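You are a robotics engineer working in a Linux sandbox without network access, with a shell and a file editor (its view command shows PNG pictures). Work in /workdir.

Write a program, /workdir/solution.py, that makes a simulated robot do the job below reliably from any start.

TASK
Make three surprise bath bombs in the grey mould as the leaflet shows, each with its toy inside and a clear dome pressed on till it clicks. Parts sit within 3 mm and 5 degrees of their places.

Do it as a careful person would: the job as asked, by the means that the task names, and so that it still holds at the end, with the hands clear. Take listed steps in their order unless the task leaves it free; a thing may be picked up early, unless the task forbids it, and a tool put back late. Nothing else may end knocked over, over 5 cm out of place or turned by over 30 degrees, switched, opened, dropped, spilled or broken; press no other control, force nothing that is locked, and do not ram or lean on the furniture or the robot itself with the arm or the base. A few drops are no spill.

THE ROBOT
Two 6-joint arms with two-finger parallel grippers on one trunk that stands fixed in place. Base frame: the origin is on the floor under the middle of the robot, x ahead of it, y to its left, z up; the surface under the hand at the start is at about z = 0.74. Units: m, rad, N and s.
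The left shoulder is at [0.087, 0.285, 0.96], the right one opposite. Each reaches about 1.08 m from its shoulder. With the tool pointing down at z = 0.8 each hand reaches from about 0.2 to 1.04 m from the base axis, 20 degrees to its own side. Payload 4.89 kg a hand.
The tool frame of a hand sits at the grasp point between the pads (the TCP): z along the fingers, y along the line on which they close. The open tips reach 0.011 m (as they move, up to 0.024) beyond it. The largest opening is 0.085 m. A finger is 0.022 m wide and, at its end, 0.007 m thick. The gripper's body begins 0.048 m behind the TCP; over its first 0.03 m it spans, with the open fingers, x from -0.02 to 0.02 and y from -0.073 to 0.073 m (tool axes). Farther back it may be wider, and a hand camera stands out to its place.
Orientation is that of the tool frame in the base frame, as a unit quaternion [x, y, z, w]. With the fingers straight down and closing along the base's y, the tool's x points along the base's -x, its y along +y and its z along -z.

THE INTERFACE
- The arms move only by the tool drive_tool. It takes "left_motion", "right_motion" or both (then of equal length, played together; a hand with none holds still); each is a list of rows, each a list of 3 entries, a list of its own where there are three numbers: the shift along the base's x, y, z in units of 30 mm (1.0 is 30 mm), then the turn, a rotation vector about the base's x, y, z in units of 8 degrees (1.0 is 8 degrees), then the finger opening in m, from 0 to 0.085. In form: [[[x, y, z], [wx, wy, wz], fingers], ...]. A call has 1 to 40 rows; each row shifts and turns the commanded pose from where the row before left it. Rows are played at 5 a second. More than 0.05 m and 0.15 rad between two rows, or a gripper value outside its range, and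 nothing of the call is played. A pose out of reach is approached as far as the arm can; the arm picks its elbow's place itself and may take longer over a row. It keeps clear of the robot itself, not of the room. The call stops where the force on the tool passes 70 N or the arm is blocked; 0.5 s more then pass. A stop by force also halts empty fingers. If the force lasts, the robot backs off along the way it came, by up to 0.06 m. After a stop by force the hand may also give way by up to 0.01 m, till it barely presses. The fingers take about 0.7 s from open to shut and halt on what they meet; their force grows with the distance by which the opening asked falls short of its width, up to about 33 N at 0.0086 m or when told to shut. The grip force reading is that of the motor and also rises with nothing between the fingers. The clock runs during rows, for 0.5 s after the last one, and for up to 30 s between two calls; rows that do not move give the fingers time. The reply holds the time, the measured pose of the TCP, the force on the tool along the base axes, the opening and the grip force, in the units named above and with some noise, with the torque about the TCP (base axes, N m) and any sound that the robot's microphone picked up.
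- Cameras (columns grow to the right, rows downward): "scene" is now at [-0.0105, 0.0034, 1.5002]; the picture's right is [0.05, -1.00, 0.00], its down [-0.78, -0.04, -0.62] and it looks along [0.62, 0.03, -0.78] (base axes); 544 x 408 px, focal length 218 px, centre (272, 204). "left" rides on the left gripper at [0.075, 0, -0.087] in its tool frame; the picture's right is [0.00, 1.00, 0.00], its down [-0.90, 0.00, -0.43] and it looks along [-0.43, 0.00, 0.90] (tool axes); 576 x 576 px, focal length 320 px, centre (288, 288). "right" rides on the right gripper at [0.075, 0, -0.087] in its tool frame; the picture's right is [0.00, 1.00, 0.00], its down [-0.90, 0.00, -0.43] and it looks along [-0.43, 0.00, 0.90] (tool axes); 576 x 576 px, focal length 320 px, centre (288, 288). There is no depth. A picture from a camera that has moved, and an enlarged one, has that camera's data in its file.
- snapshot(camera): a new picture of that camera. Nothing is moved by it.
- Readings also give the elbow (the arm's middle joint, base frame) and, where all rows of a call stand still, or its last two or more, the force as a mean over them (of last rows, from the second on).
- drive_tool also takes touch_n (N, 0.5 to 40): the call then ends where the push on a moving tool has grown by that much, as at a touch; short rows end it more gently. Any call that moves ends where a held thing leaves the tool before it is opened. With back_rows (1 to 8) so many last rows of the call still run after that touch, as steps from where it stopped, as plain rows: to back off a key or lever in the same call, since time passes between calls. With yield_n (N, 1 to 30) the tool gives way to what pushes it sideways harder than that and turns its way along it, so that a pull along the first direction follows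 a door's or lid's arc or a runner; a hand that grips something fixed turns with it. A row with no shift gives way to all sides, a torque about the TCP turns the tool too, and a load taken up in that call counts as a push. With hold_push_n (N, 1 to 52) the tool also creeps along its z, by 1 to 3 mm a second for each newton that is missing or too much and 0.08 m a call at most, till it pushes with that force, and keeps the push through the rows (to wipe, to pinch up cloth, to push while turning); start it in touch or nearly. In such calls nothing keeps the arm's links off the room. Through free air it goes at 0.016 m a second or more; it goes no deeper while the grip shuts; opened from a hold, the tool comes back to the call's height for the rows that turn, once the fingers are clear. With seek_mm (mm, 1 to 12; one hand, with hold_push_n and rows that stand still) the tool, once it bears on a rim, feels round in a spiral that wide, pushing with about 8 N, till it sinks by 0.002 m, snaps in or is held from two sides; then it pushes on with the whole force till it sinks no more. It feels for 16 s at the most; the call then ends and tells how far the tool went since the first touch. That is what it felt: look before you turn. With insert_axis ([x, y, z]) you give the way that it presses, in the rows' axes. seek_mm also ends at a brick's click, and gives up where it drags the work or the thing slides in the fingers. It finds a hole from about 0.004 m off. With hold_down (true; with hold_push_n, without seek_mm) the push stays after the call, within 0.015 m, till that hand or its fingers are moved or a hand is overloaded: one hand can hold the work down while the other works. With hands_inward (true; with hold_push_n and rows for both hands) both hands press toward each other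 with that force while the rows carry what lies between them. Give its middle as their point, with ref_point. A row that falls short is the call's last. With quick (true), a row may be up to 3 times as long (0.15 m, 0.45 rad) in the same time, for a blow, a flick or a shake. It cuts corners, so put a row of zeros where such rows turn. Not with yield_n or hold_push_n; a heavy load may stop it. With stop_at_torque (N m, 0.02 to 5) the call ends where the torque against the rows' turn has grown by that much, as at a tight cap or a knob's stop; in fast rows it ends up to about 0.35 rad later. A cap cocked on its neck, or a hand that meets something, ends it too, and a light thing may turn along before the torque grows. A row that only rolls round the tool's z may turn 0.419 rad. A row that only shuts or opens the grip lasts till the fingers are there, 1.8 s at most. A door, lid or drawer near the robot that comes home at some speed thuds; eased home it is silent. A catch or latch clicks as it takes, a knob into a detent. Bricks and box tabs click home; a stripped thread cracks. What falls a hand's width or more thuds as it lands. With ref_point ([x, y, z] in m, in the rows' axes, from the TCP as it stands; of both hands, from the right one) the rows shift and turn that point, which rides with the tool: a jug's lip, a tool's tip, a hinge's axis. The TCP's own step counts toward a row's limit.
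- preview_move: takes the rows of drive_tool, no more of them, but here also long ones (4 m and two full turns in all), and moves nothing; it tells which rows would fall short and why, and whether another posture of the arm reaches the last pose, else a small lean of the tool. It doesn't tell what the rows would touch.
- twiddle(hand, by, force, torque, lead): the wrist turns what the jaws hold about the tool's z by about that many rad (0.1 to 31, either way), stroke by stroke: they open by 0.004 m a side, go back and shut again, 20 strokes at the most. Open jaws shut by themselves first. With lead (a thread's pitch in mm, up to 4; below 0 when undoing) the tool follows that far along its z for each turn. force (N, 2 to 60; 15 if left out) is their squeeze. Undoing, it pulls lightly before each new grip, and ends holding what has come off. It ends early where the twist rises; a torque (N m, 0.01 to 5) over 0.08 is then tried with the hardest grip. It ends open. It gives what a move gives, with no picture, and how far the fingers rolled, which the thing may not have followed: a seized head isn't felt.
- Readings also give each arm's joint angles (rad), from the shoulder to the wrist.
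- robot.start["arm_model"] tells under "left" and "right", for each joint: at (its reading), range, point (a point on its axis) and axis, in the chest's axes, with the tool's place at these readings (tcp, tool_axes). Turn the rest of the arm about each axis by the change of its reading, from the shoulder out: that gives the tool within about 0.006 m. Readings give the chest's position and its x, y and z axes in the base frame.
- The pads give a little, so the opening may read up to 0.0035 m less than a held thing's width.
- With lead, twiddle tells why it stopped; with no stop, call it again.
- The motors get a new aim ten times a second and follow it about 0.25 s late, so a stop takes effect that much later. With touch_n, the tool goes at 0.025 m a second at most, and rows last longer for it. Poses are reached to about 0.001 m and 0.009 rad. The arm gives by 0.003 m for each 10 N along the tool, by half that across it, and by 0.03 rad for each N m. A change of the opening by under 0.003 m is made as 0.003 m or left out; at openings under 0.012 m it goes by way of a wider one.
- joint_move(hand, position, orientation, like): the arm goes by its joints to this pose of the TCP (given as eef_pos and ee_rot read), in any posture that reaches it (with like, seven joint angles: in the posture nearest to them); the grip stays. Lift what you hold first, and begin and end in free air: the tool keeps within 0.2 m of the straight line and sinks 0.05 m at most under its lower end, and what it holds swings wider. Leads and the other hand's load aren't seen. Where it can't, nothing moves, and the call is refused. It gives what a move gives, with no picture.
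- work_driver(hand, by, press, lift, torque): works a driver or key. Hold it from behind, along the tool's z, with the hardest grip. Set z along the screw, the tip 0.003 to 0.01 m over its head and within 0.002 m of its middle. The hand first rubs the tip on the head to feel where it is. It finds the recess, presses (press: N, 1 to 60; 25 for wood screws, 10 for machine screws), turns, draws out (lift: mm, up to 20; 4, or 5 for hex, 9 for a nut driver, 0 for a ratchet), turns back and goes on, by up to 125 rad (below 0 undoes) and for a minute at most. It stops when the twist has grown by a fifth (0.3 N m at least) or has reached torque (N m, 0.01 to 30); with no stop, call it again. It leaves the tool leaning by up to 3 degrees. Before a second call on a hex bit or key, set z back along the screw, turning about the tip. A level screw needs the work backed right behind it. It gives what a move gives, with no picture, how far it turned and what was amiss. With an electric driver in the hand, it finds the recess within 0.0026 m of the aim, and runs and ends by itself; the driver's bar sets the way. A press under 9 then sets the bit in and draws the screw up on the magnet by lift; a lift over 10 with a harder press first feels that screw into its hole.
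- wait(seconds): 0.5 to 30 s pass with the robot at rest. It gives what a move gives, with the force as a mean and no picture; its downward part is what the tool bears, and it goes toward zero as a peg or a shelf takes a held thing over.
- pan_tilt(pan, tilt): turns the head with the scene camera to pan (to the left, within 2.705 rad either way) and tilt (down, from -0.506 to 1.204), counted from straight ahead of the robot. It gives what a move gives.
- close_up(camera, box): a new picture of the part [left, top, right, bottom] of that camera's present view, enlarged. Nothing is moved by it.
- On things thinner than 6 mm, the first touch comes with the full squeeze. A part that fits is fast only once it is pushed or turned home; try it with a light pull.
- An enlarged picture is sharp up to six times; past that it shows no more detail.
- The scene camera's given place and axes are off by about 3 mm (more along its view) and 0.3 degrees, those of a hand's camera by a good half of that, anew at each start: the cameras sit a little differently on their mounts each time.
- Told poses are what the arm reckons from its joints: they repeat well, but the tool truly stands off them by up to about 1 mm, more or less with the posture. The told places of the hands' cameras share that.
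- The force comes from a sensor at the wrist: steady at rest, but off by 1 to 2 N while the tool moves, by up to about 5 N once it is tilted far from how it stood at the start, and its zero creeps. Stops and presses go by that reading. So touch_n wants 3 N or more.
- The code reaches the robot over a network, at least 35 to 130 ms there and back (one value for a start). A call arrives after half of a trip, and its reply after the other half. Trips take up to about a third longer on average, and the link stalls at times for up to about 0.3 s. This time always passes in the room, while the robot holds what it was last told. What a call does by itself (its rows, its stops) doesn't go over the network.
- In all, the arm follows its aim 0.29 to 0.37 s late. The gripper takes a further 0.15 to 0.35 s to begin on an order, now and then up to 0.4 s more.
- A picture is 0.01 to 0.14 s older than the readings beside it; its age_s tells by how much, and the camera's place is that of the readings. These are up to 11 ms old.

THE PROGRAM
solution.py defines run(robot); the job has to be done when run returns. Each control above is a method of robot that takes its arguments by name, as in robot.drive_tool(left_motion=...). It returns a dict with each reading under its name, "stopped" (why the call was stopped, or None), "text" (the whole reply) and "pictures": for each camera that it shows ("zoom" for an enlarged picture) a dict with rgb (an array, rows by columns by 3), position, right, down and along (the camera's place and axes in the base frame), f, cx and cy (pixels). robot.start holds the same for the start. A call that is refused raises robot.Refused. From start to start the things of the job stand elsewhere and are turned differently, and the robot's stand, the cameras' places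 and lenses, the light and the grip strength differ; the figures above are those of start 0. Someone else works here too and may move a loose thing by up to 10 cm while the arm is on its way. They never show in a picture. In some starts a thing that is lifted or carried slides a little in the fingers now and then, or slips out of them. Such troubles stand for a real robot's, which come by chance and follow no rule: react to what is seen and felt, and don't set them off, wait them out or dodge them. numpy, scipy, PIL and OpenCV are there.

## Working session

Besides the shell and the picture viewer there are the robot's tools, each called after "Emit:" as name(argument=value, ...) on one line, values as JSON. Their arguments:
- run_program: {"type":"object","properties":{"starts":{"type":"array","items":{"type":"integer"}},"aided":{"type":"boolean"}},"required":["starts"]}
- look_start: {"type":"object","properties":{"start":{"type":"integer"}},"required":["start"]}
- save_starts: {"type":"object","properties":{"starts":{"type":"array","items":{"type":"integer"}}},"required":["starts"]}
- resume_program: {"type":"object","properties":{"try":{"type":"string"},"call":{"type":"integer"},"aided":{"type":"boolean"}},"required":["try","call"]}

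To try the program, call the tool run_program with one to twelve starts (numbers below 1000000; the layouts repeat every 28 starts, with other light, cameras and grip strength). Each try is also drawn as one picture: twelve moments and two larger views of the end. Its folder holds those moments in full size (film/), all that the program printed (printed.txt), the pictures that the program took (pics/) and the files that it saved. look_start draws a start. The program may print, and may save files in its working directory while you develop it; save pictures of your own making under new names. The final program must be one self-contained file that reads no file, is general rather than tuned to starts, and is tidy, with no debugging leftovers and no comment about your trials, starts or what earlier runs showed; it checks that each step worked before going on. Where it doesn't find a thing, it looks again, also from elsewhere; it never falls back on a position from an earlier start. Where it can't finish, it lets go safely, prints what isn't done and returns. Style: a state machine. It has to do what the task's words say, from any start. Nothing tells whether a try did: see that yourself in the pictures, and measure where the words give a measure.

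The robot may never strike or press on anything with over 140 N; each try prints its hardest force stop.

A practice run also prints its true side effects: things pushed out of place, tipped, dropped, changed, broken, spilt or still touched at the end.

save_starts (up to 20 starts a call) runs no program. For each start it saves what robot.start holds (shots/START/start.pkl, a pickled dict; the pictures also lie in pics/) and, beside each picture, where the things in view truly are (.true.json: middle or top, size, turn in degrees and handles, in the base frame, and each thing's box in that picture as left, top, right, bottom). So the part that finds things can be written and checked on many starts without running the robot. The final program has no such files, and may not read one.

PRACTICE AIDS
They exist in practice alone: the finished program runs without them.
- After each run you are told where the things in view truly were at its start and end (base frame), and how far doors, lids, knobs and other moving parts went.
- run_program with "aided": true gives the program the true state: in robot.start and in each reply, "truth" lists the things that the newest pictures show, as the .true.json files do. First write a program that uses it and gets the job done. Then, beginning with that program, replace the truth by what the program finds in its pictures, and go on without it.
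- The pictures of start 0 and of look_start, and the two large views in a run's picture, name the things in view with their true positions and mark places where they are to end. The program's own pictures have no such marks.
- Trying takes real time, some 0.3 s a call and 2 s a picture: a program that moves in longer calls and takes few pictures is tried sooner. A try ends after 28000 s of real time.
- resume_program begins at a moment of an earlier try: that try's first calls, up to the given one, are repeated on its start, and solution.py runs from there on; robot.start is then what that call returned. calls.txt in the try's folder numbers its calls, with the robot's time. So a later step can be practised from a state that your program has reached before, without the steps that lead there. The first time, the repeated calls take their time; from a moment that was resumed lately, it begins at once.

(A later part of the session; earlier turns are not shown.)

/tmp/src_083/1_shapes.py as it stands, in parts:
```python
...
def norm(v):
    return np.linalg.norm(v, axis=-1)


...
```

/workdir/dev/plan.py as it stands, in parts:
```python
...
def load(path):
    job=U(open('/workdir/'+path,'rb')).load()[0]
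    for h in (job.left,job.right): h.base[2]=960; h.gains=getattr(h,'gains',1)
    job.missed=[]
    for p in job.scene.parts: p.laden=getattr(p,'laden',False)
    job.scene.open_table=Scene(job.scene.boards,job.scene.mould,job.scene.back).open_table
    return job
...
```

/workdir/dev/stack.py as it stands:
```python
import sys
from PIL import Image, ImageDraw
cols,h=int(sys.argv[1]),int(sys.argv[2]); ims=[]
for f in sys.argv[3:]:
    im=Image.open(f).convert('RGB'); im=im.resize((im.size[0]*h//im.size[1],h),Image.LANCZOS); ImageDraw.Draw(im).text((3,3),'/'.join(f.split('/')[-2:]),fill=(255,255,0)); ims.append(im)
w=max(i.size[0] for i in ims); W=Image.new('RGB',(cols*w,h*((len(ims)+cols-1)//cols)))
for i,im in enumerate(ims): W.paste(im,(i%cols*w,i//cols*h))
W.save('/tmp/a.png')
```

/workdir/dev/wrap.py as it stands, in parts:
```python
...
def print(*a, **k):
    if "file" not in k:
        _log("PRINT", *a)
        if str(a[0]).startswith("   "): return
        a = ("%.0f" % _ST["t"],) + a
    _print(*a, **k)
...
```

View /tmp/ends_a.png

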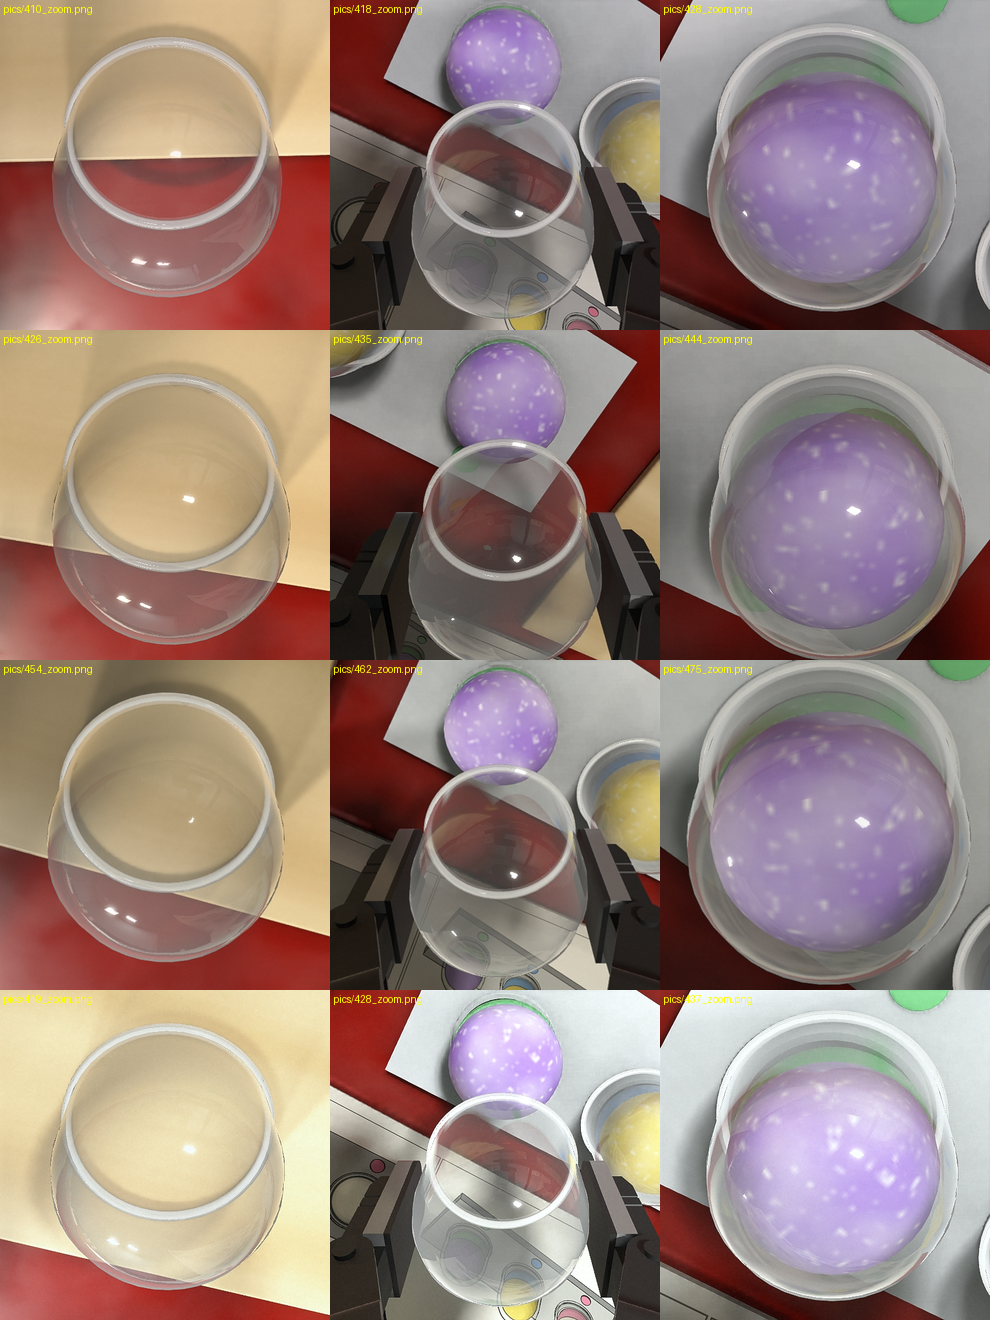

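View /tmp/ends_b.png

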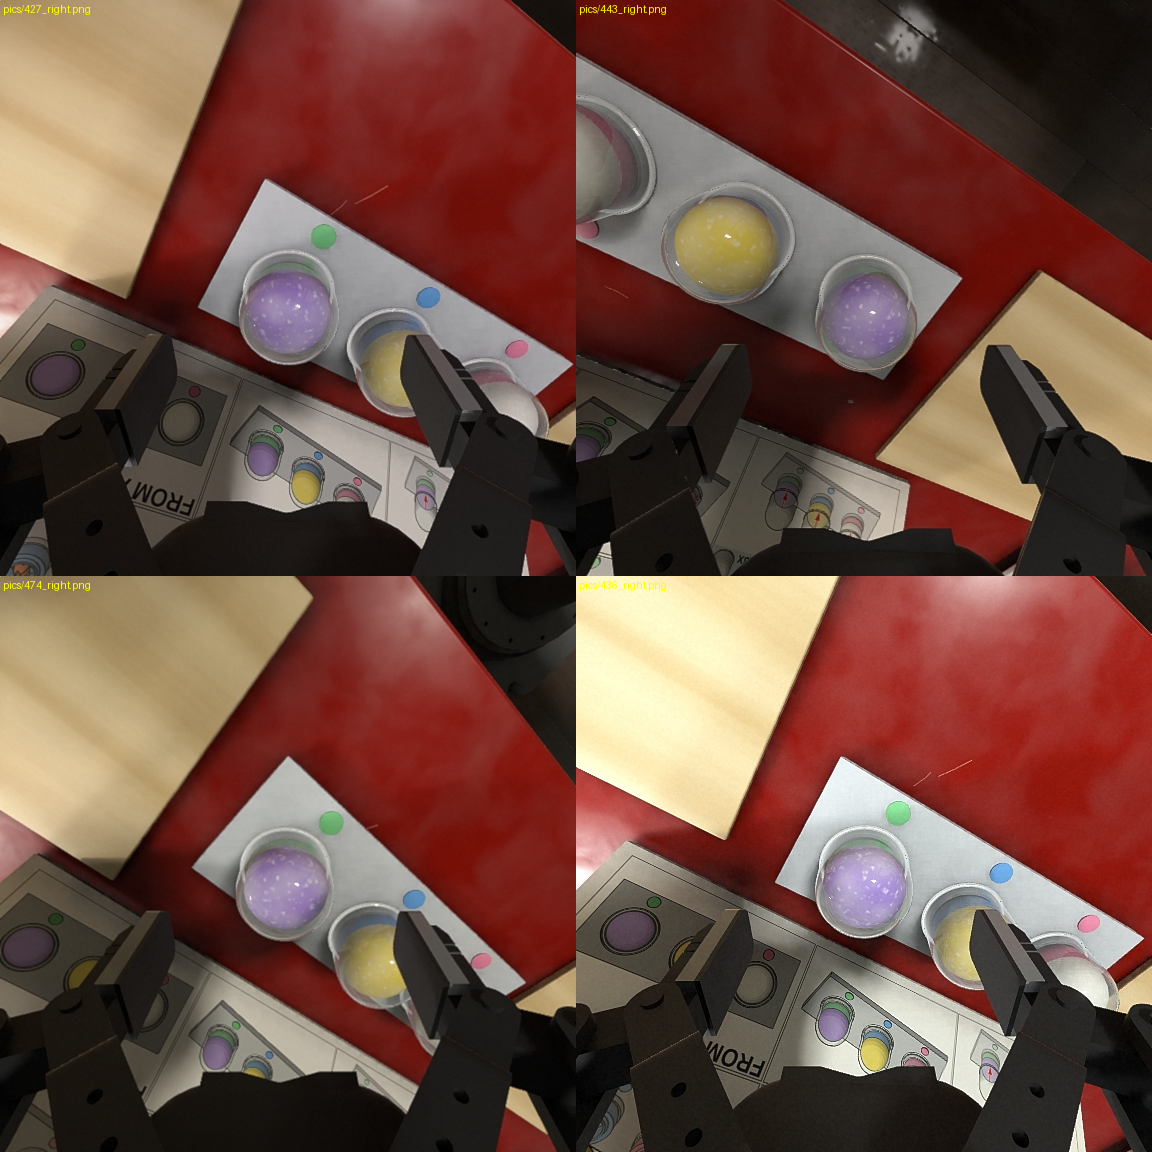

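```bash
cd /workdir; sed -n '/    def check(self)/,$p' solution.py; sed -n '/    def is_done/,/    def park/p;/    def seat(self)/,/    def survey/p' solution.py; ls runs/085_start15/pics/*.png | head -30 | xargs -n1 basename | tr '\n' ' '; cat runs/085_start15/pics/428_zoom.json
```

```text
    def check(self):
        """Looks whether the part sits as it should; one that does not is set right or taken again."""
        hand, part = self.hand, self.part
        centre, is_toy = self.seat()(part.shape.centre), part.colour in TOYS
        hand.fingers(hand.OPEN)
        self.travel(hand, hand.viewpoint(centre, hand.yaw, 10 if is_toy else 30, TABLE + 195 - centre[2]))
        if not self.follow_mould(hand.snapshot(), [part] * (part.shape is not DOME)):
            self.search_mould()
            raise Trouble("the mould has been moved")
        seat, best = self.seat(), Fit(None, -1.0)
        centre = seat(part.shape.centre)
        view = hand.close_up((centre, part.shape.radius + 14))
        for yaw in (0, 12, -12) if is_toy else (0,):
            start = slide_level(part.shape, seat.turned(turn(Z, yaw), centre), view, 7, self.screens())
            fit = refine(part.shape, start, [view], (2, 2, 1.5 if part.shape is DOME else 0.3, 4, 4, 8),
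                         screens=self.screens())
            best = max(best, fit, key=lambda fit: fit.support)
            if best.support > 0.85:
                break
        if part.shape is DOME and best.support < 0.75:
            return self.accept(seat)        # it was felt to go down, and the press will tell
        if best.support < 0.6 or not self.sits(best.pose):
            raise Trouble("it does not sit right")
        return self.accept(best.pose)

    def adjust(self):
        """Takes a toy in its shell by the head and sets it in the middle, facing the right way."""
        hand, seat = self.hand, self.seat()
        self.failures[self.step] += 0.5
        if self.failures[self.step] > TRIES:
            raise Trouble("it will not stay in the middle")
        hold = min(head_holds(self.part.shape), key=lambda hold: sum(
            posture_cost(hand, pose @ hold.pose.inverse()) for pose in (self.part.pose, seat)))
        self.grip = Grip(hold, 32, None)
        self.travel(hand, (self.part.pose @ hold.pose.inverse()).moved(Z * APPROACH))
        self.take(self.part.pose, hold, 32)
        tool = seat @ hand.held.pose.inverse()
        hand.shift(Z * 2.5, 1.5)
        hand.go(tool.moved(Z * 2.5), 1.5)
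        hand.feel(tool, 3, 0.7)
        self.let_go(26)
        return self.check

    def press(self):
        """Pushes on the dome's top with shut fingers till it clicks."""
        hand, part = self.hand, self.part
        hand.fingers(0)
        top = Pose(part.pose.p + Z * (DOME.height + tip_reach(0)), pointing_down(hand.yaw))
        self.travel(hand, top.moved(Z * 16))
        for force in (24, 32, 40):
            hand.go(top.moved(Z * 4))
            hand.feel(top.moved(-Z * 18), force, 0.8)
            hand.drive([top.moved(Z * 16)])
            if hand.clicked:
                self.pressed.add(part)
                return self.next_step
        del self.scene.seated[part]
        raise Trouble("no click")

    def recover(self):
        """Gets the hand free and empty again after a trouble."""
        hand, other = self.hand, self.other_hand
        if hand.held:
            return self.put_down
        if hand.asked < hand.width - 1:
            hand.fingers(min(hand.OPEN, round(hand.width) + 12))
        if other.held or hand.pose(hand.cloud())[:, 2].min() < CLEAR - 10:
            for way in (-hand.pose.axis, Z, unit(X + Z)):
                if not hand.drive(hand.way(hand.pose, hand.pose.moved(APPROACH * way), 15))["stopped"]:
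                    break
        if other.held:
            self.park(hand)
            self.hand = other
            return self.put_down
        return self.next_step

    def finish(self):
        """Sets down what is still held, takes the hands clear and tells how far the job got."""
        for hand in (self.left, self.right):
            try:
                if hand.held:
                    hand.feel(hand.pose.moved(-Z * 150), 4, 4)
                    self.let_go(hand.OPEN)
                if self.scene:
                    self.park(hand)
            except self.troubles as trouble:
                print(f"{hand.name} hand: {trouble}")
        missing = [step.part.name for step in self.steps if not self.is_done(step)]
        if self.steps and not missing:
            print("All three bath bombs are made.")
        else:
            print("Not done:", ", ".join(missing) or "everything")


def run(robot):
    Job(robot).run()
    def is_done(self, step):
        return step.part in (self.pressed if step.part.shape is DOME else self.scene.seated)

    def park(self, hand):
    def seat(self):
        """The pose in which the part belongs."""
        place = MOULD.CUPS[self.step.cup] + Z * SEATING[self.part.shape].level
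        return self.scene.mould.pose @ Pose(place, turn(Z, TOY_HEADING))

    def off_seat(self, pose):
        return pose(self.part.shape.centre) - self.seat()(self.part.shape.centre)

    def sits(self, pose):
        """Whether the part is down in its seat; a toy may stand anywhere on its shell's floor."""
        off = self.off_seat(pose)
        return abs(off[2]) < 3 and pose.tilt < 4 and norm(off[:2]) < (8 if self.part.colour in TOYS else 2.8)

    def accept(self, pose):
        """Notes a part that sits and gives the next state; a toy may still have to be set right."""
        part, seat, off = self.part, self.seat(), self.off_seat(pose) * (1, 1, 0)
        part.pose = Pose(seat.p + off, turn(Z, pose.yaw))
        if part.colour in TOYS:
            leeway = 1 + self.failures[self.step] / TRIES
            if norm(off) > 1.3 * leeway or abs(wrap(pose.yaw - seat.yaw)) > 1.7 * leeway:
                return self.adjust
        self.scene.seated[part] = self.scene.mould.pose.inverse() @ part.pose
        return self.next_step

    # ---- states

    def survey(self):
000_left.png 000_right.png 000_scene.png 002_left.png 004_right.png 008_right.png 012_right.png 016_right.png 022_left.png 025_left.png 029_left.png 032_zoom.png 034_zoom.png 038_left.png 039_zoom.png 049_left.png 050_zoom.png 061_left.png 062_zoom.png 064_zoom.png 067_zoom.png 070_left.png 071_zoom.png 081_left.png 082_zoom.png 088_zoom.png 090_zoom.png 093_zoom.png 095_zoom.png 098_zoom.png {"position": [0.6314, -0.1282, 0.9353], "right": [-0.4907, 0.8713, 0.0063], "down": [0.7879, 0.4406, 0.4302], "along": [0.3721, 0.216, -0.9027], "f": 1387.9, "cx": 294.7, "cy": 209.4, "age_s": 0.098}
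```

```bash
cd /workdir; ls dev; python3 dev/stack.py 3 430 runs/085_start15/pics/{000_left,000_right,002_left,004_right,008_right,012_right,016_right,022_left,025_left}.png
```

```text
base.py
build.sh
e1.py
e2.py
e3.py
e4.py
e5.py
e6.py
e_drop.py
e_held.py
e_torque.py
fit_leaf.py
fit_mould.py
fit_pad.py
fit_rev.py
fit_rev2.py
fit_toy.py
geo.py
lib.py
mkset.py
offs.py
one.py
plan.py
set.pkl
sheet.py
stack.py
stats.py
sub.py
sum.py
t_back.py
t_ball.py
t_catch.py
t_chart.py
t_col.py
t_dome.py
t_flip.py
t_frog.py
t_lad.py
t_meet.py
t_mould.py
t_pad.py
t_rim.py
t_round.py
t_set.py
t_toy.py
t_wb.py
t_x.py
toys.pkl
trace.py
two.py
unused.py
wrap.py
zerr.py
```

View /tmp/a.png

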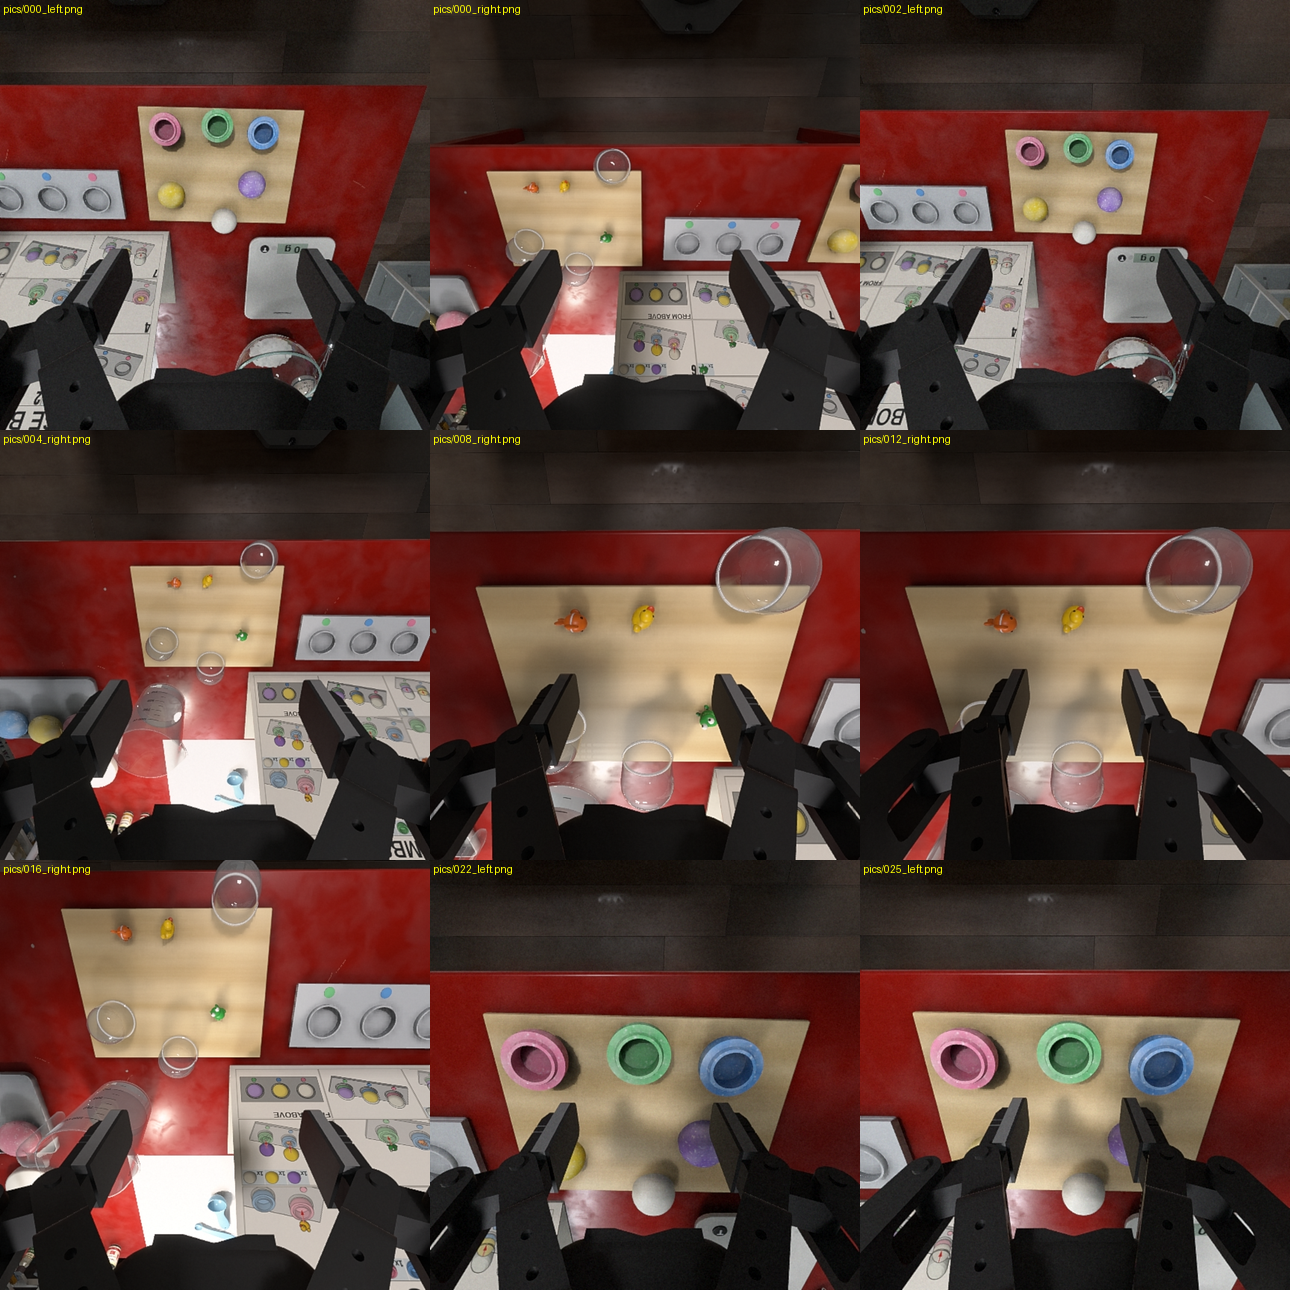

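```bash
cd /workdir; cat > /tmp/chk.py <<'E'
import glob, json, numpy as np, cv2
from PIL import Image, ImageDraw
# leaflets: crop of the start's scene view and of a right-hand view
W=Image.new('RGB',(4*400,3*340))
for i,s in enumerate(range(14,26)):
    d=f'runs/085_start{s}'
    im=Image.open(sorted(glob.glob(d+'/film/*.png'))[-1]).convert('RGB')
    k=im.size[0]/544
    c=im.crop((int(205*k),int(85*k),int(365*k),int(221*k))).resize((400,340),Image.LANCZOS)
    ImageDraw.Draw(c).text((3,3),str(s),fill=(255,255,0)); W.paste(c,(i%4*400,i//4*340))
W.save('/tmp/leaf_scene.png'); print(im.size)
W=Image.new('RGB',(4*380,3*400))
for i,s in enumerate(range(14,26)):
    d=f'runs/085_start{s}'
    f=sorted(glob.glob(d+'/pics/0*_right.png'))[4]
    im=Image.open(f).convert('RGB').crop((270,230,576,552)).rotate(180).resize((380,400),Image.LANCZOS)
    ImageDraw.Draw(im).text((3,3),str(s),fill=(255,255,0)); W.paste(im,(i%4*380,i//4*400))
W.save('/tmp/leaf_hand.png')
E
python3 /tmp/chk.py
```

```text
(640, 400)
```

View /tmp/leaf_scene.png

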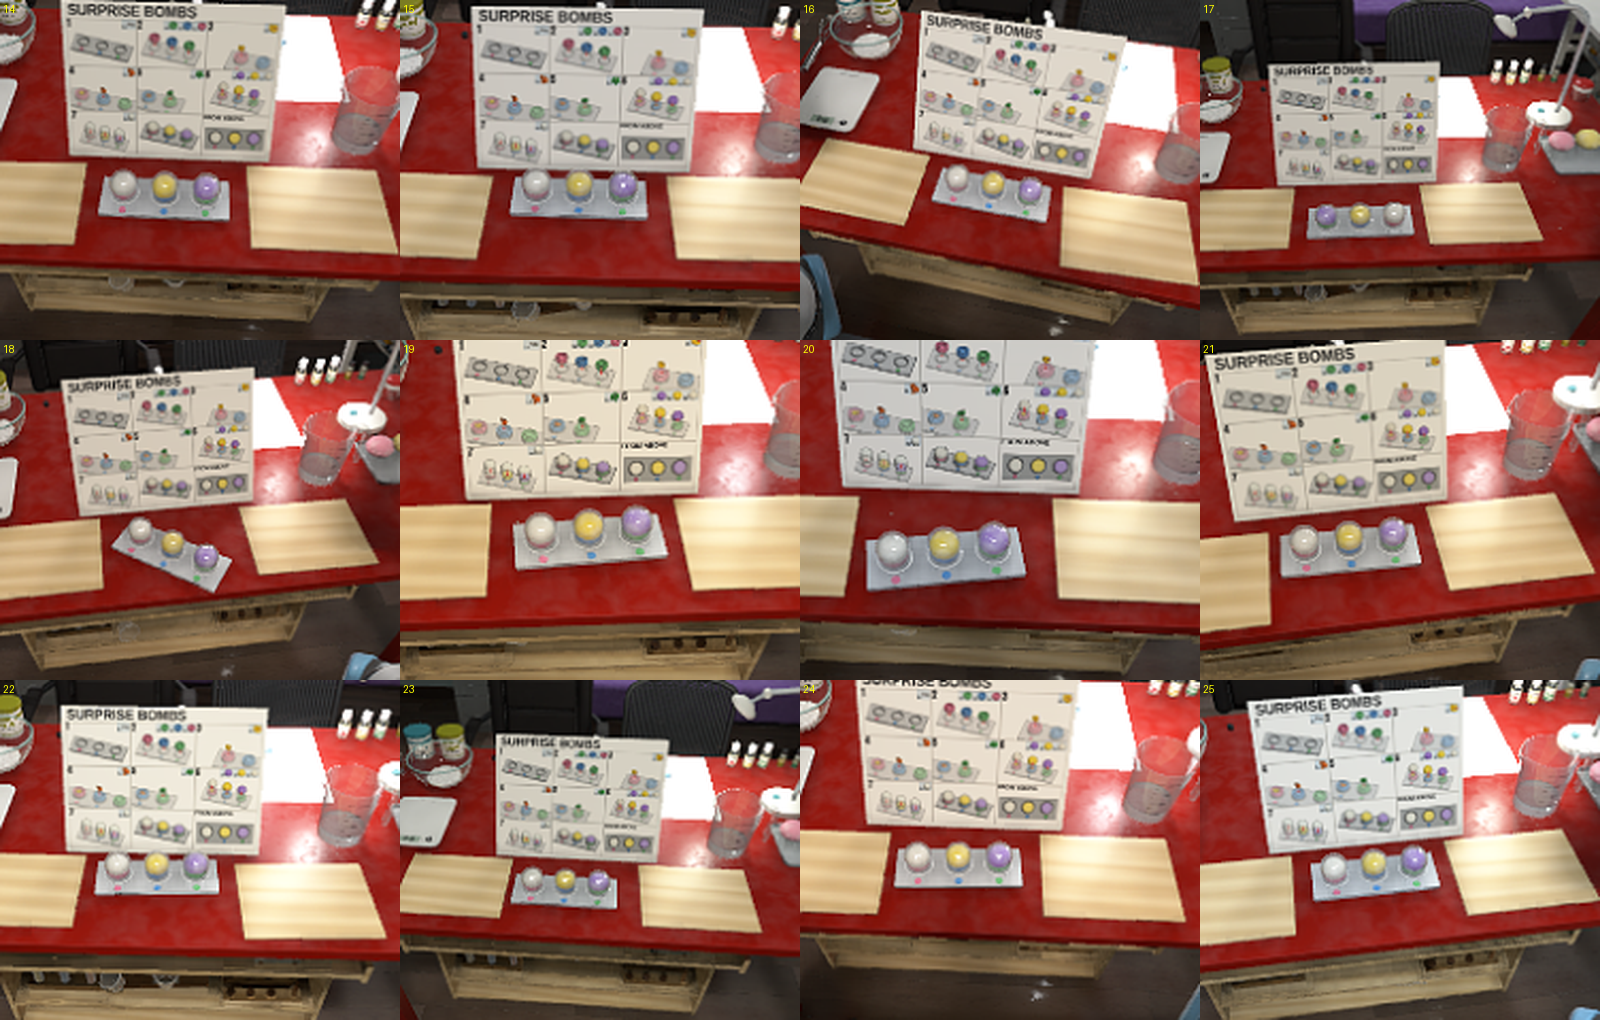

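View /tmp/leaf_hand.png

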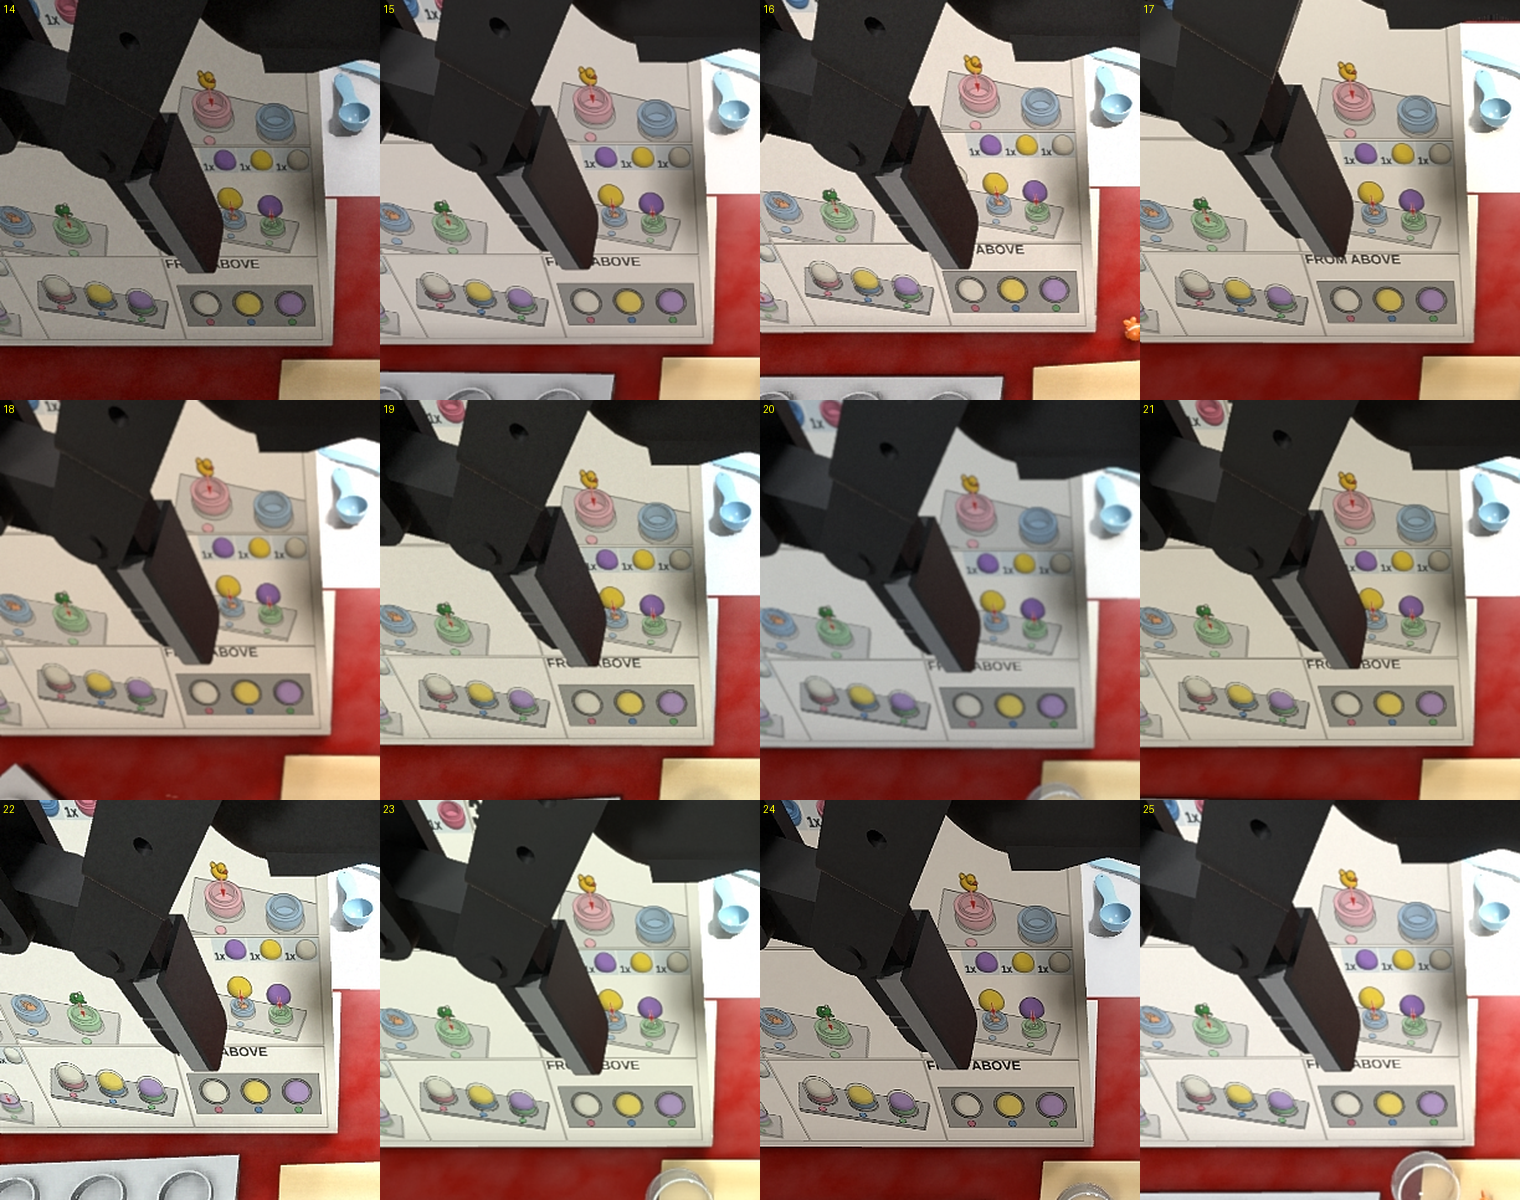

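```bash
cd /workdir; cat > /tmp/chk2.py <<'E'
import glob, json, numpy as np, os
from PIL import Image, ImageDraw
W=Image.new('RGB',(6*250,6*250))
for i,s in enumerate(range(14,26)):
    d=f'runs/085_start{s}/pics/'
    fs=sorted(glob.glob(d+'*.png'))
    got=[]
    for a,b in zip(fs,fs[1:]):
        if a.endswith('_right.png') and b.endswith('_zoom.png'):
            j=json.load(open(b[:-4]+'.json'))
            p,al=np.array(j['position']),np.array(j['along'])
            im=Image.open(b).convert('RGB'); w,h=im.size
            ray=al+np.array(j['right'])*(w/2-j['cx'])/j['f']+np.array(j['down'])*(h/2-j['cy'])/j['f']
            hit=p+ray*(0.768-p[2])/ray[2]
            if j['f']>1700 and abs(p[2]-0.935)<0.004 and abs(hit[1])<0.17: got.append((b,hit,j['f']))
    keep=[]
    for g in got:
        keep=[k for k in keep if np.linalg.norm(k[1]-g[1])>0.02]+[g]
    print(s,[(os.path.basename(k[0]),np.round(k[1][:2],3).tolist(),k[2]) for k in keep])
    for n,k in enumerate(keep[:3]):
        im=Image.open(k[0]).convert('RGB').resize((250,250),Image.LANCZOS)
        ImageDraw.Draw(im).text((3,3),f'{s}',fill=(0,0,0)); W.paste(im,((i%2*3+n)*250,i//2*250))
W.save('/tmp/toys.png')
E
python3 /tmp/chk2.py
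```

```text
14 [('229_zoom.png', [0.581, 0.121], 1866.0), ('271_zoom.png', [0.58, 0.042], 1858.5), ('298_zoom.png', [0.579, -0.037], 1869.8)]
15 [('164_zoom.png', [0.711, 0.075], 1845.4), ('207_zoom.png', [0.71, -0.004], 1852.9), ('250_zoom.png', [0.708, -0.084], 1860.4)]
16 [('162_zoom.png', [0.544, 0.169], 1845.4), ('213_zoom.png', [0.546, 0.091], 1852.9), ('240_zoom.png', [0.544, 0.01], 1838.1)]
17 [('185_zoom.png', [0.692, -0.091], 1832.6), ('228_zoom.png', [0.688, -0.014], 1845.4), ('270_zoom.png', [0.687, 0.065], 1841.8)]
18 [('152_zoom.png', [0.641, -0.038], 1744.1), ('211_zoom.png', [0.594, -0.102], 1754.0), ('298_zoom.png', [0.547, -0.166], 1752.4)]
19 [('168_zoom.png', [0.625, 0.016], 1791.6), ('211_zoom.png', [0.63, -0.064], 1803.9), ('238_zoom.png', [0.635, -0.144], 1772.6)]
20 [('168_zoom.png', [0.481, 0.135], 1713.3), ('252_zoom.png', [0.493, 0.057], 1713.3), ('279_zoom.png', [0.507, -0.017], 1714.9)]
21 [('212_zoom.png', [0.588, 0.018], 1879.3), ('254_zoom.png', [0.586, -0.062], 1871.7), ('281_zoom.png', [0.584, -0.142], 1875.5)]
22 [('168_zoom.png', [0.759, 0.126], 2023.9), ('193_zoom.png', [0.677, -0.015], 1965.6), ('218_zoom.png', [0.766, 0.046], 1789.8), ('260_zoom.png', [0.765, -0.034], 1795.1)]
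23 [('184_zoom.png', [0.719, 0.139], 1860.4), ('212_zoom.png', [0.719, 0.06], 1875.5), ('239_zoom.png', [0.719, -0.021], 1843.6)]
24 [('190_zoom.png', [0.524, 0.124], 1793.3), ('233_zoom.png', [0.528, 0.044], 1800.3), ('275_zoom.png', [0.532, -0.035], 1805.6)]
25 [('152_zoom.png', [0.647, -0.031], 1841.8), ('196_zoom.png', [0.646, -0.111], 1851.0)]
```

View /tmp/toys.png

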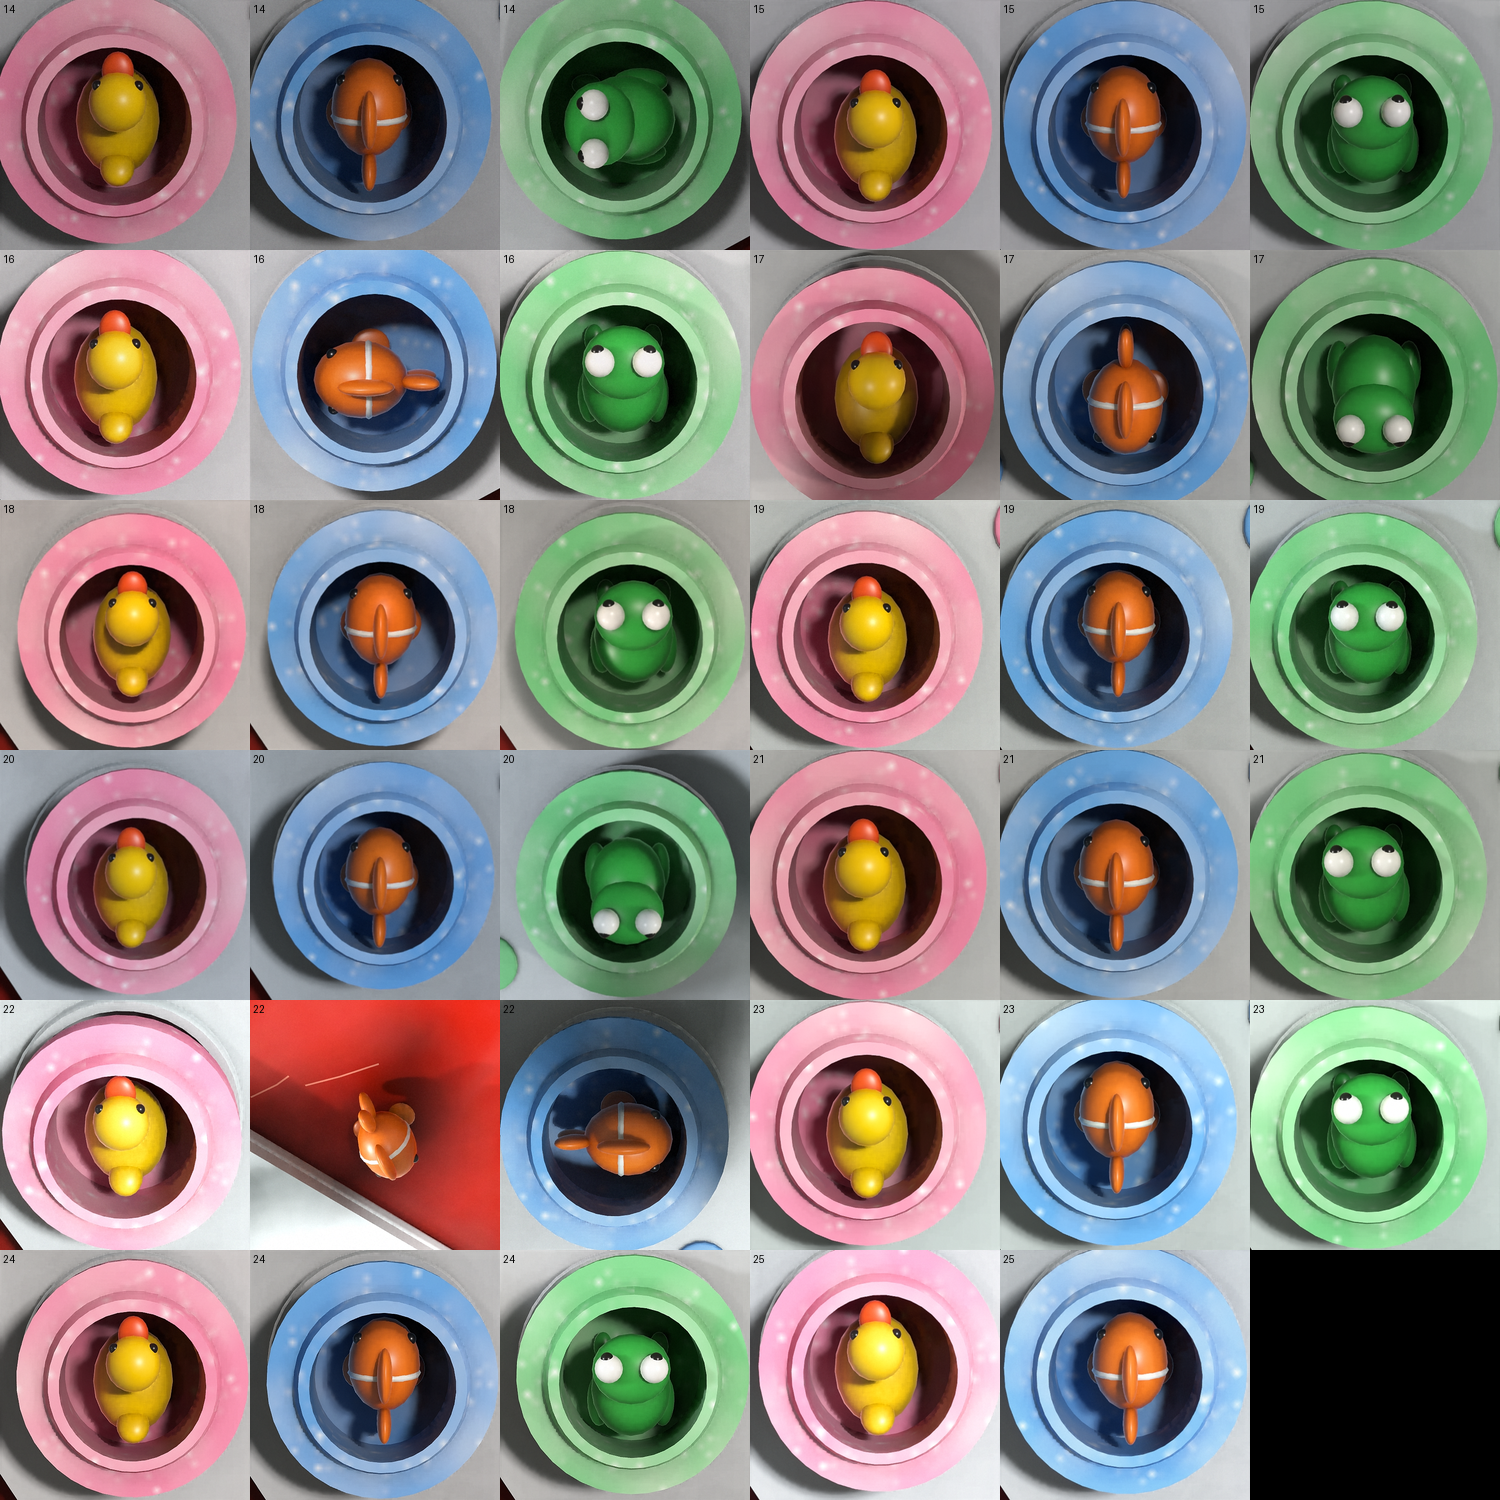

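```bash
cd /workdir; cat > /tmp/chk3.py <<'E'
import glob, json, numpy as np, os, sys, cv2
from PIL import Image, ImageDraw
runs=sys.argv[1:]
W=Image.new('RGB',(6*230,(len(runs)+1)//2*230))
for i,r in enumerate(runs):
    fs=sorted(glob.glob(r+'/pics/*.png')); got=[]
    for a,b in zip(fs,fs[1:]):
        if a.endswith('_right.png') and b.endswith('_zoom.png'):
            j=json.load(open(b[:-4]+'.json'))
            p,al=np.array(j['position']),np.array(j['along'])
            im=np.array(Image.open(b).convert('RGB')); h,w=im.shape[:2]
            ray=al+np.array(j['right'])*(w/2-j['cx'])/j['f']+np.array(j['down'])*(h/2-j['cy'])/j['f']
            hit=p+ray*(0.768-p[2])/ray[2]
            ring=im[h//2-10:h//2+10,w//10:w//10+20].reshape(-1,3).mean(0)
            if j['f']>1600 and abs(p[2]-0.935)<0.004 and ring[2]>0.45*ring[0] and -ray[2]/np.linalg.norm(ray)>0.97: got.append((b,hit,j,im))
    keep=[]
    for g in got: keep=[k for k in keep if np.linalg.norm(k[1]-g[1])>0.02]+[g]
    u=keep[-1][1]-keep[0][1]; u[2]=0; u/=np.linalg.norm(u); v=np.cross(u,[0,0,1.])
    print(r,len(keep),[os.path.basename(k[0]) for k in keep])
    for n,(b,hit,j,im) in enumerate(keep[:3]):
        g=(np.arange(230)-115)*0.0002
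        P=hit+g[None,:,None]*u+g[:,None,None]*v-np.array(j['position'])
        z=P@j['along']
        out=cv2.remap(im,(j['f']*(P@j['right'])/z+j['cx']).astype('f4'),(j['f']*(P@j['down'])/z+j['cy']).astype('f4'),cv2.INTER_AREA)
        o=Image.fromarray(out); ImageDraw.Draw(o).text((3,3),r[-2:],fill=(255,255,255)); W.paste(o,((i%2*3+n)*230,i//2*230))
W.save('/tmp/toys.png')
E
python3 /tmp/chk3.py runs/085_start*
```

```text
runs/085_start14 3 ['229_zoom.png', '271_zoom.png', '298_zoom.png']
runs/085_start15 3 ['164_zoom.png', '207_zoom.png', '250_zoom.png']
runs/085_start16 3 ['162_zoom.png', '213_zoom.png', '240_zoom.png']
runs/085_start17 3 ['185_zoom.png', '228_zoom.png', '270_zoom.png']
runs/085_start18 3 ['152_zoom.png', '211_zoom.png', '298_zoom.png']
runs/085_start19 3 ['168_zoom.png', '211_zoom.png', '238_zoom.png']
runs/085_start20 3 ['168_zoom.png', '252_zoom.png', '279_zoom.png']
runs/085_start21 3 ['212_zoom.png', '254_zoom.png', '281_zoom.png']
runs/085_start22 3 ['152_zoom.png', '218_zoom.png', '260_zoom.png']
runs/085_start23 3 ['184_zoom.png', '212_zoom.png', '239_zoom.png']
runs/085_start24 3 ['190_zoom.png', '233_zoom.png', '275_zoom.png']
runs/085_start25 3 ['152_zoom.png', '196_zoom.png', '238_zoom.png']
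```

View /tmp/toys.png

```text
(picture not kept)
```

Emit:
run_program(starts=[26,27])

```text
start 26: the program ran to its end; ended at 728 s after 358 calls; force stops 0; side effects: none; picture: runs/086_start26/film.png
truly, at the start (base frame, m): three cup mould middle [0.69, -0.06, 0.749], turned -90.0 degrees; lower shell middle [0.581, 0.09, 0.757], turned 136.0 degrees; tiny toy duck middle [0.557, -0.394, 0.75], turned -59.0 degrees; upper shell middle [0.715, 0.235, 0.759], turned -90.0 degrees; lower shell middle [0.661, 0.333, 0.761], turned 27.0 degrees; tiny toy fish middle [0.639, -0.417, 0.758], turned 100.0 degrees; upper shell middle [0.708, 0.108, 0.759], turned 179.0 degrees; lower shell middle [0.58, 0.245, 0.761], turned -77.0 degrees; tiny toy frog middle [0.767, -0.362, 0.758], turned 103.0 degrees; upper shell middle [0.75, 0.33, 0.759], turned -175.0 degrees; mould dome middle [0.571, -0.241, 0.771], turned 53.0 degrees; mould dome middle [0.713, -0.248, 0.773], turned -145.0 degrees; mould dome middle [0.731, -0.432, 0.773], turned -106.0 degrees; shell board middle [0.67, 0.235, 0.744], turned -90.0 degrees; toy and dome board middle [0.67, -0.355, 0.744], turned -90.0 degrees; measuring jug middle [0.865, -0.475, 0.812], turned -90.0 degrees
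truly, at the end (base frame, m): three cup mould middle [0.69, -0.06, 0.749], turned -90.0 degrees; lower shell middle [0.697, 0.02, 0.761], turned 151.0 degrees; upper shell middle [0.697, 0.02, 0.783], turned -89.0 degrees; lower shell middle [0.696, -0.06, 0.761], turned -38.0 degrees; upper shell middle [0.697, -0.06, 0.783], turned 166.0 degrees; lower shell middle [0.696, -0.139, 0.761], turned -93.0 degrees; upper shell middle [0.697, -0.139, 0.783], turned 139.0 degrees; mould dome middle [0.696, -0.06, 0.777], turned 74.0 degrees; mould dome middle [0.696, -0.14, 0.777], turned -117.0 degrees; toy and dome board middle [0.67, -0.355, 0.744], turned -90.0 degrees
truly, parts that move: kitchen scale tare button slides from 0 (shut) to 2 (open) mm: -0 at the start, -0 to -0 on the way, -0 at the end
All three bath bombs are made.

start 27: the program ran to its end; ended at 745 s after 387 calls; force stops 0; side effects: none; picture: runs/086_start27/film.png
truly, at the start (base frame, m): three cup mould middle [0.587, 0.027, 0.749], turned -93.0 degrees; lower shell middle [0.525, 0.224, 0.761], turned 54.0 degrees; tiny toy duck middle [0.453, -0.311, 0.748], turned 78.0 degrees; upper shell middle [0.584, 0.348, 0.759], turned -172.0 degrees; lower shell middle [0.485, 0.402, 0.761], turned 86.0 degrees; tiny toy fish middle [0.481, -0.194, 0.758], turned 109.0 degrees; upper shell middle [0.633, 0.235, 0.759], turned 80.0 degrees; lower shell middle [0.508, 0.317, 0.761], turned -177.0 degrees; tiny toy frog middle [0.474, -0.105, 0.75], turned 125.0 degrees; upper shell middle [0.589, 0.436, 0.759], turned 59.0 degrees; mould dome middle [0.527, -0.253, 0.773], turned 95.0 degrees; mould dome middle [0.636, -0.2, 0.773], turned 7.0 degrees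; mould dome middle [0.61, -0.343, 0.773], turned -90.0 degrees; kitchen scale tare button middle [0.717, 0.44, 0.759], slid to -0.0 (shut 0.0, open 0.002); toy and dome board middle [0.57, -0.255, 0.744], turned -90.0 degrees; shell board middle [0.57, 0.335, 0.744], turned -90.0 degrees
truly, at the end (base frame, m): three cup mould middle [0.586, 0.027, 0.749], turned -93.0 degrees; lower shell middle [0.596, 0.107, 0.761], turned 52.0 degrees; upper shell middle [0.596, 0.107, 0.783], turned 171.0 degrees; lower shell middle [0.592, 0.027, 0.761], turned 37.0 degrees; upper shell middle [0.592, 0.027, 0.783], turned 74.0 degrees; lower shell middle [0.588, -0.053, 0.761], turned 124.0 degrees; upper shell middle [0.588, -0.052, 0.783], turned -3.0 degrees; mould dome middle [0.592, 0.027, 0.777], turned 118.0 degrees; mould dome middle [0.587, -0.053, 0.777], turned 19.0 degrees; shell board middle [0.57, 0.335, 0.744], turned -90.0 degrees; toy and dome board middle [0.57, -0.255, 0.744], turned -90.0 degrees; measuring jug middle [0.765, -0.375, 0.812], turned -90.0 degrees
truly, parts that move: kitchen scale tare button slides from 0 (shut) to 2 (open) mm: -0 at the start, -0 to -0 on the way, -0 at the end
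All three bath bombs are made.
```

```bash
cd /workdir; cmp solution.py /tmp/final_085.py && cmp solution.py runs/086_start27/solution.py && echo same; for d in runs/085_start* runs/086_start*; do echo "== $d"; cat $d/printed.txt; done; python3 /tmp/chk3.py runs/086_start26 runs/086_start27; python3 - <<'E'
import glob
from PIL import Image
W=Image.new('RGB',(1380,230+2*500))
W.paste(Image.open('/tmp/toys.png'),(0,0))
for i,s in enumerate((26,27)):
    d=f'runs/086_start{s}'
    W.paste(Image.open(sorted(glob.glob(d+'/pics/*_right.png'))[-1]).convert('RGB').resize((500,500),Image.LANCZOS),(0,230+i*500))
    im=Image.open(sorted(glob.glob(d+'/film/*.png'))[-1]).convert('RGB')
    W.paste(im.crop((200,80,464,230)).resize((880,500),Image.LANCZOS),(500,230+i*500))
W.save('/tmp/last2.png')
E
```

```text
same
== runs/085_start14
pink lower shell: it slipped out
blue lower shell: it slipped out
green lower shell: it slipped out
green lower shell: what was seen is not the part
All three bath bombs are made.
== runs/085_start15
blue lower shell: it slipped out
All three bath bombs are made.
== runs/085_start16
green lower shell: it has been moved
All three bath bombs are made.
== runs/085_start17
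green lower shell: it has been moved
All three bath bombs are made.
== runs/085_start18
All three bath bombs are made.
== runs/085_start19
All three bath bombs are made.
== runs/085_start20
fish: it slipped out
purple upper shell: it has been moved
All three bath bombs are made.
== runs/085_start21
blue lower shell: the grip missed
white upper shell: it slipped out
All three bath bombs are made.
== runs/085_start22
fish: the grip missed
All three bath bombs are made.
== runs/085_start23
All three bath bombs are made.
== runs/085_start24
All three bath bombs are made.
== runs/085_start25
All three bath bombs are made.
== runs/086_start26
All three bath bombs are made.
== runs/086_start27
All three bath bombs are made.
runs/086_start26 3 ['168_zoom.png', '196_zoom.png', '223_zoom.png']
runs/086_start27 3 ['175_zoom.png', '218_zoom.png', '245_zoom.png']
```

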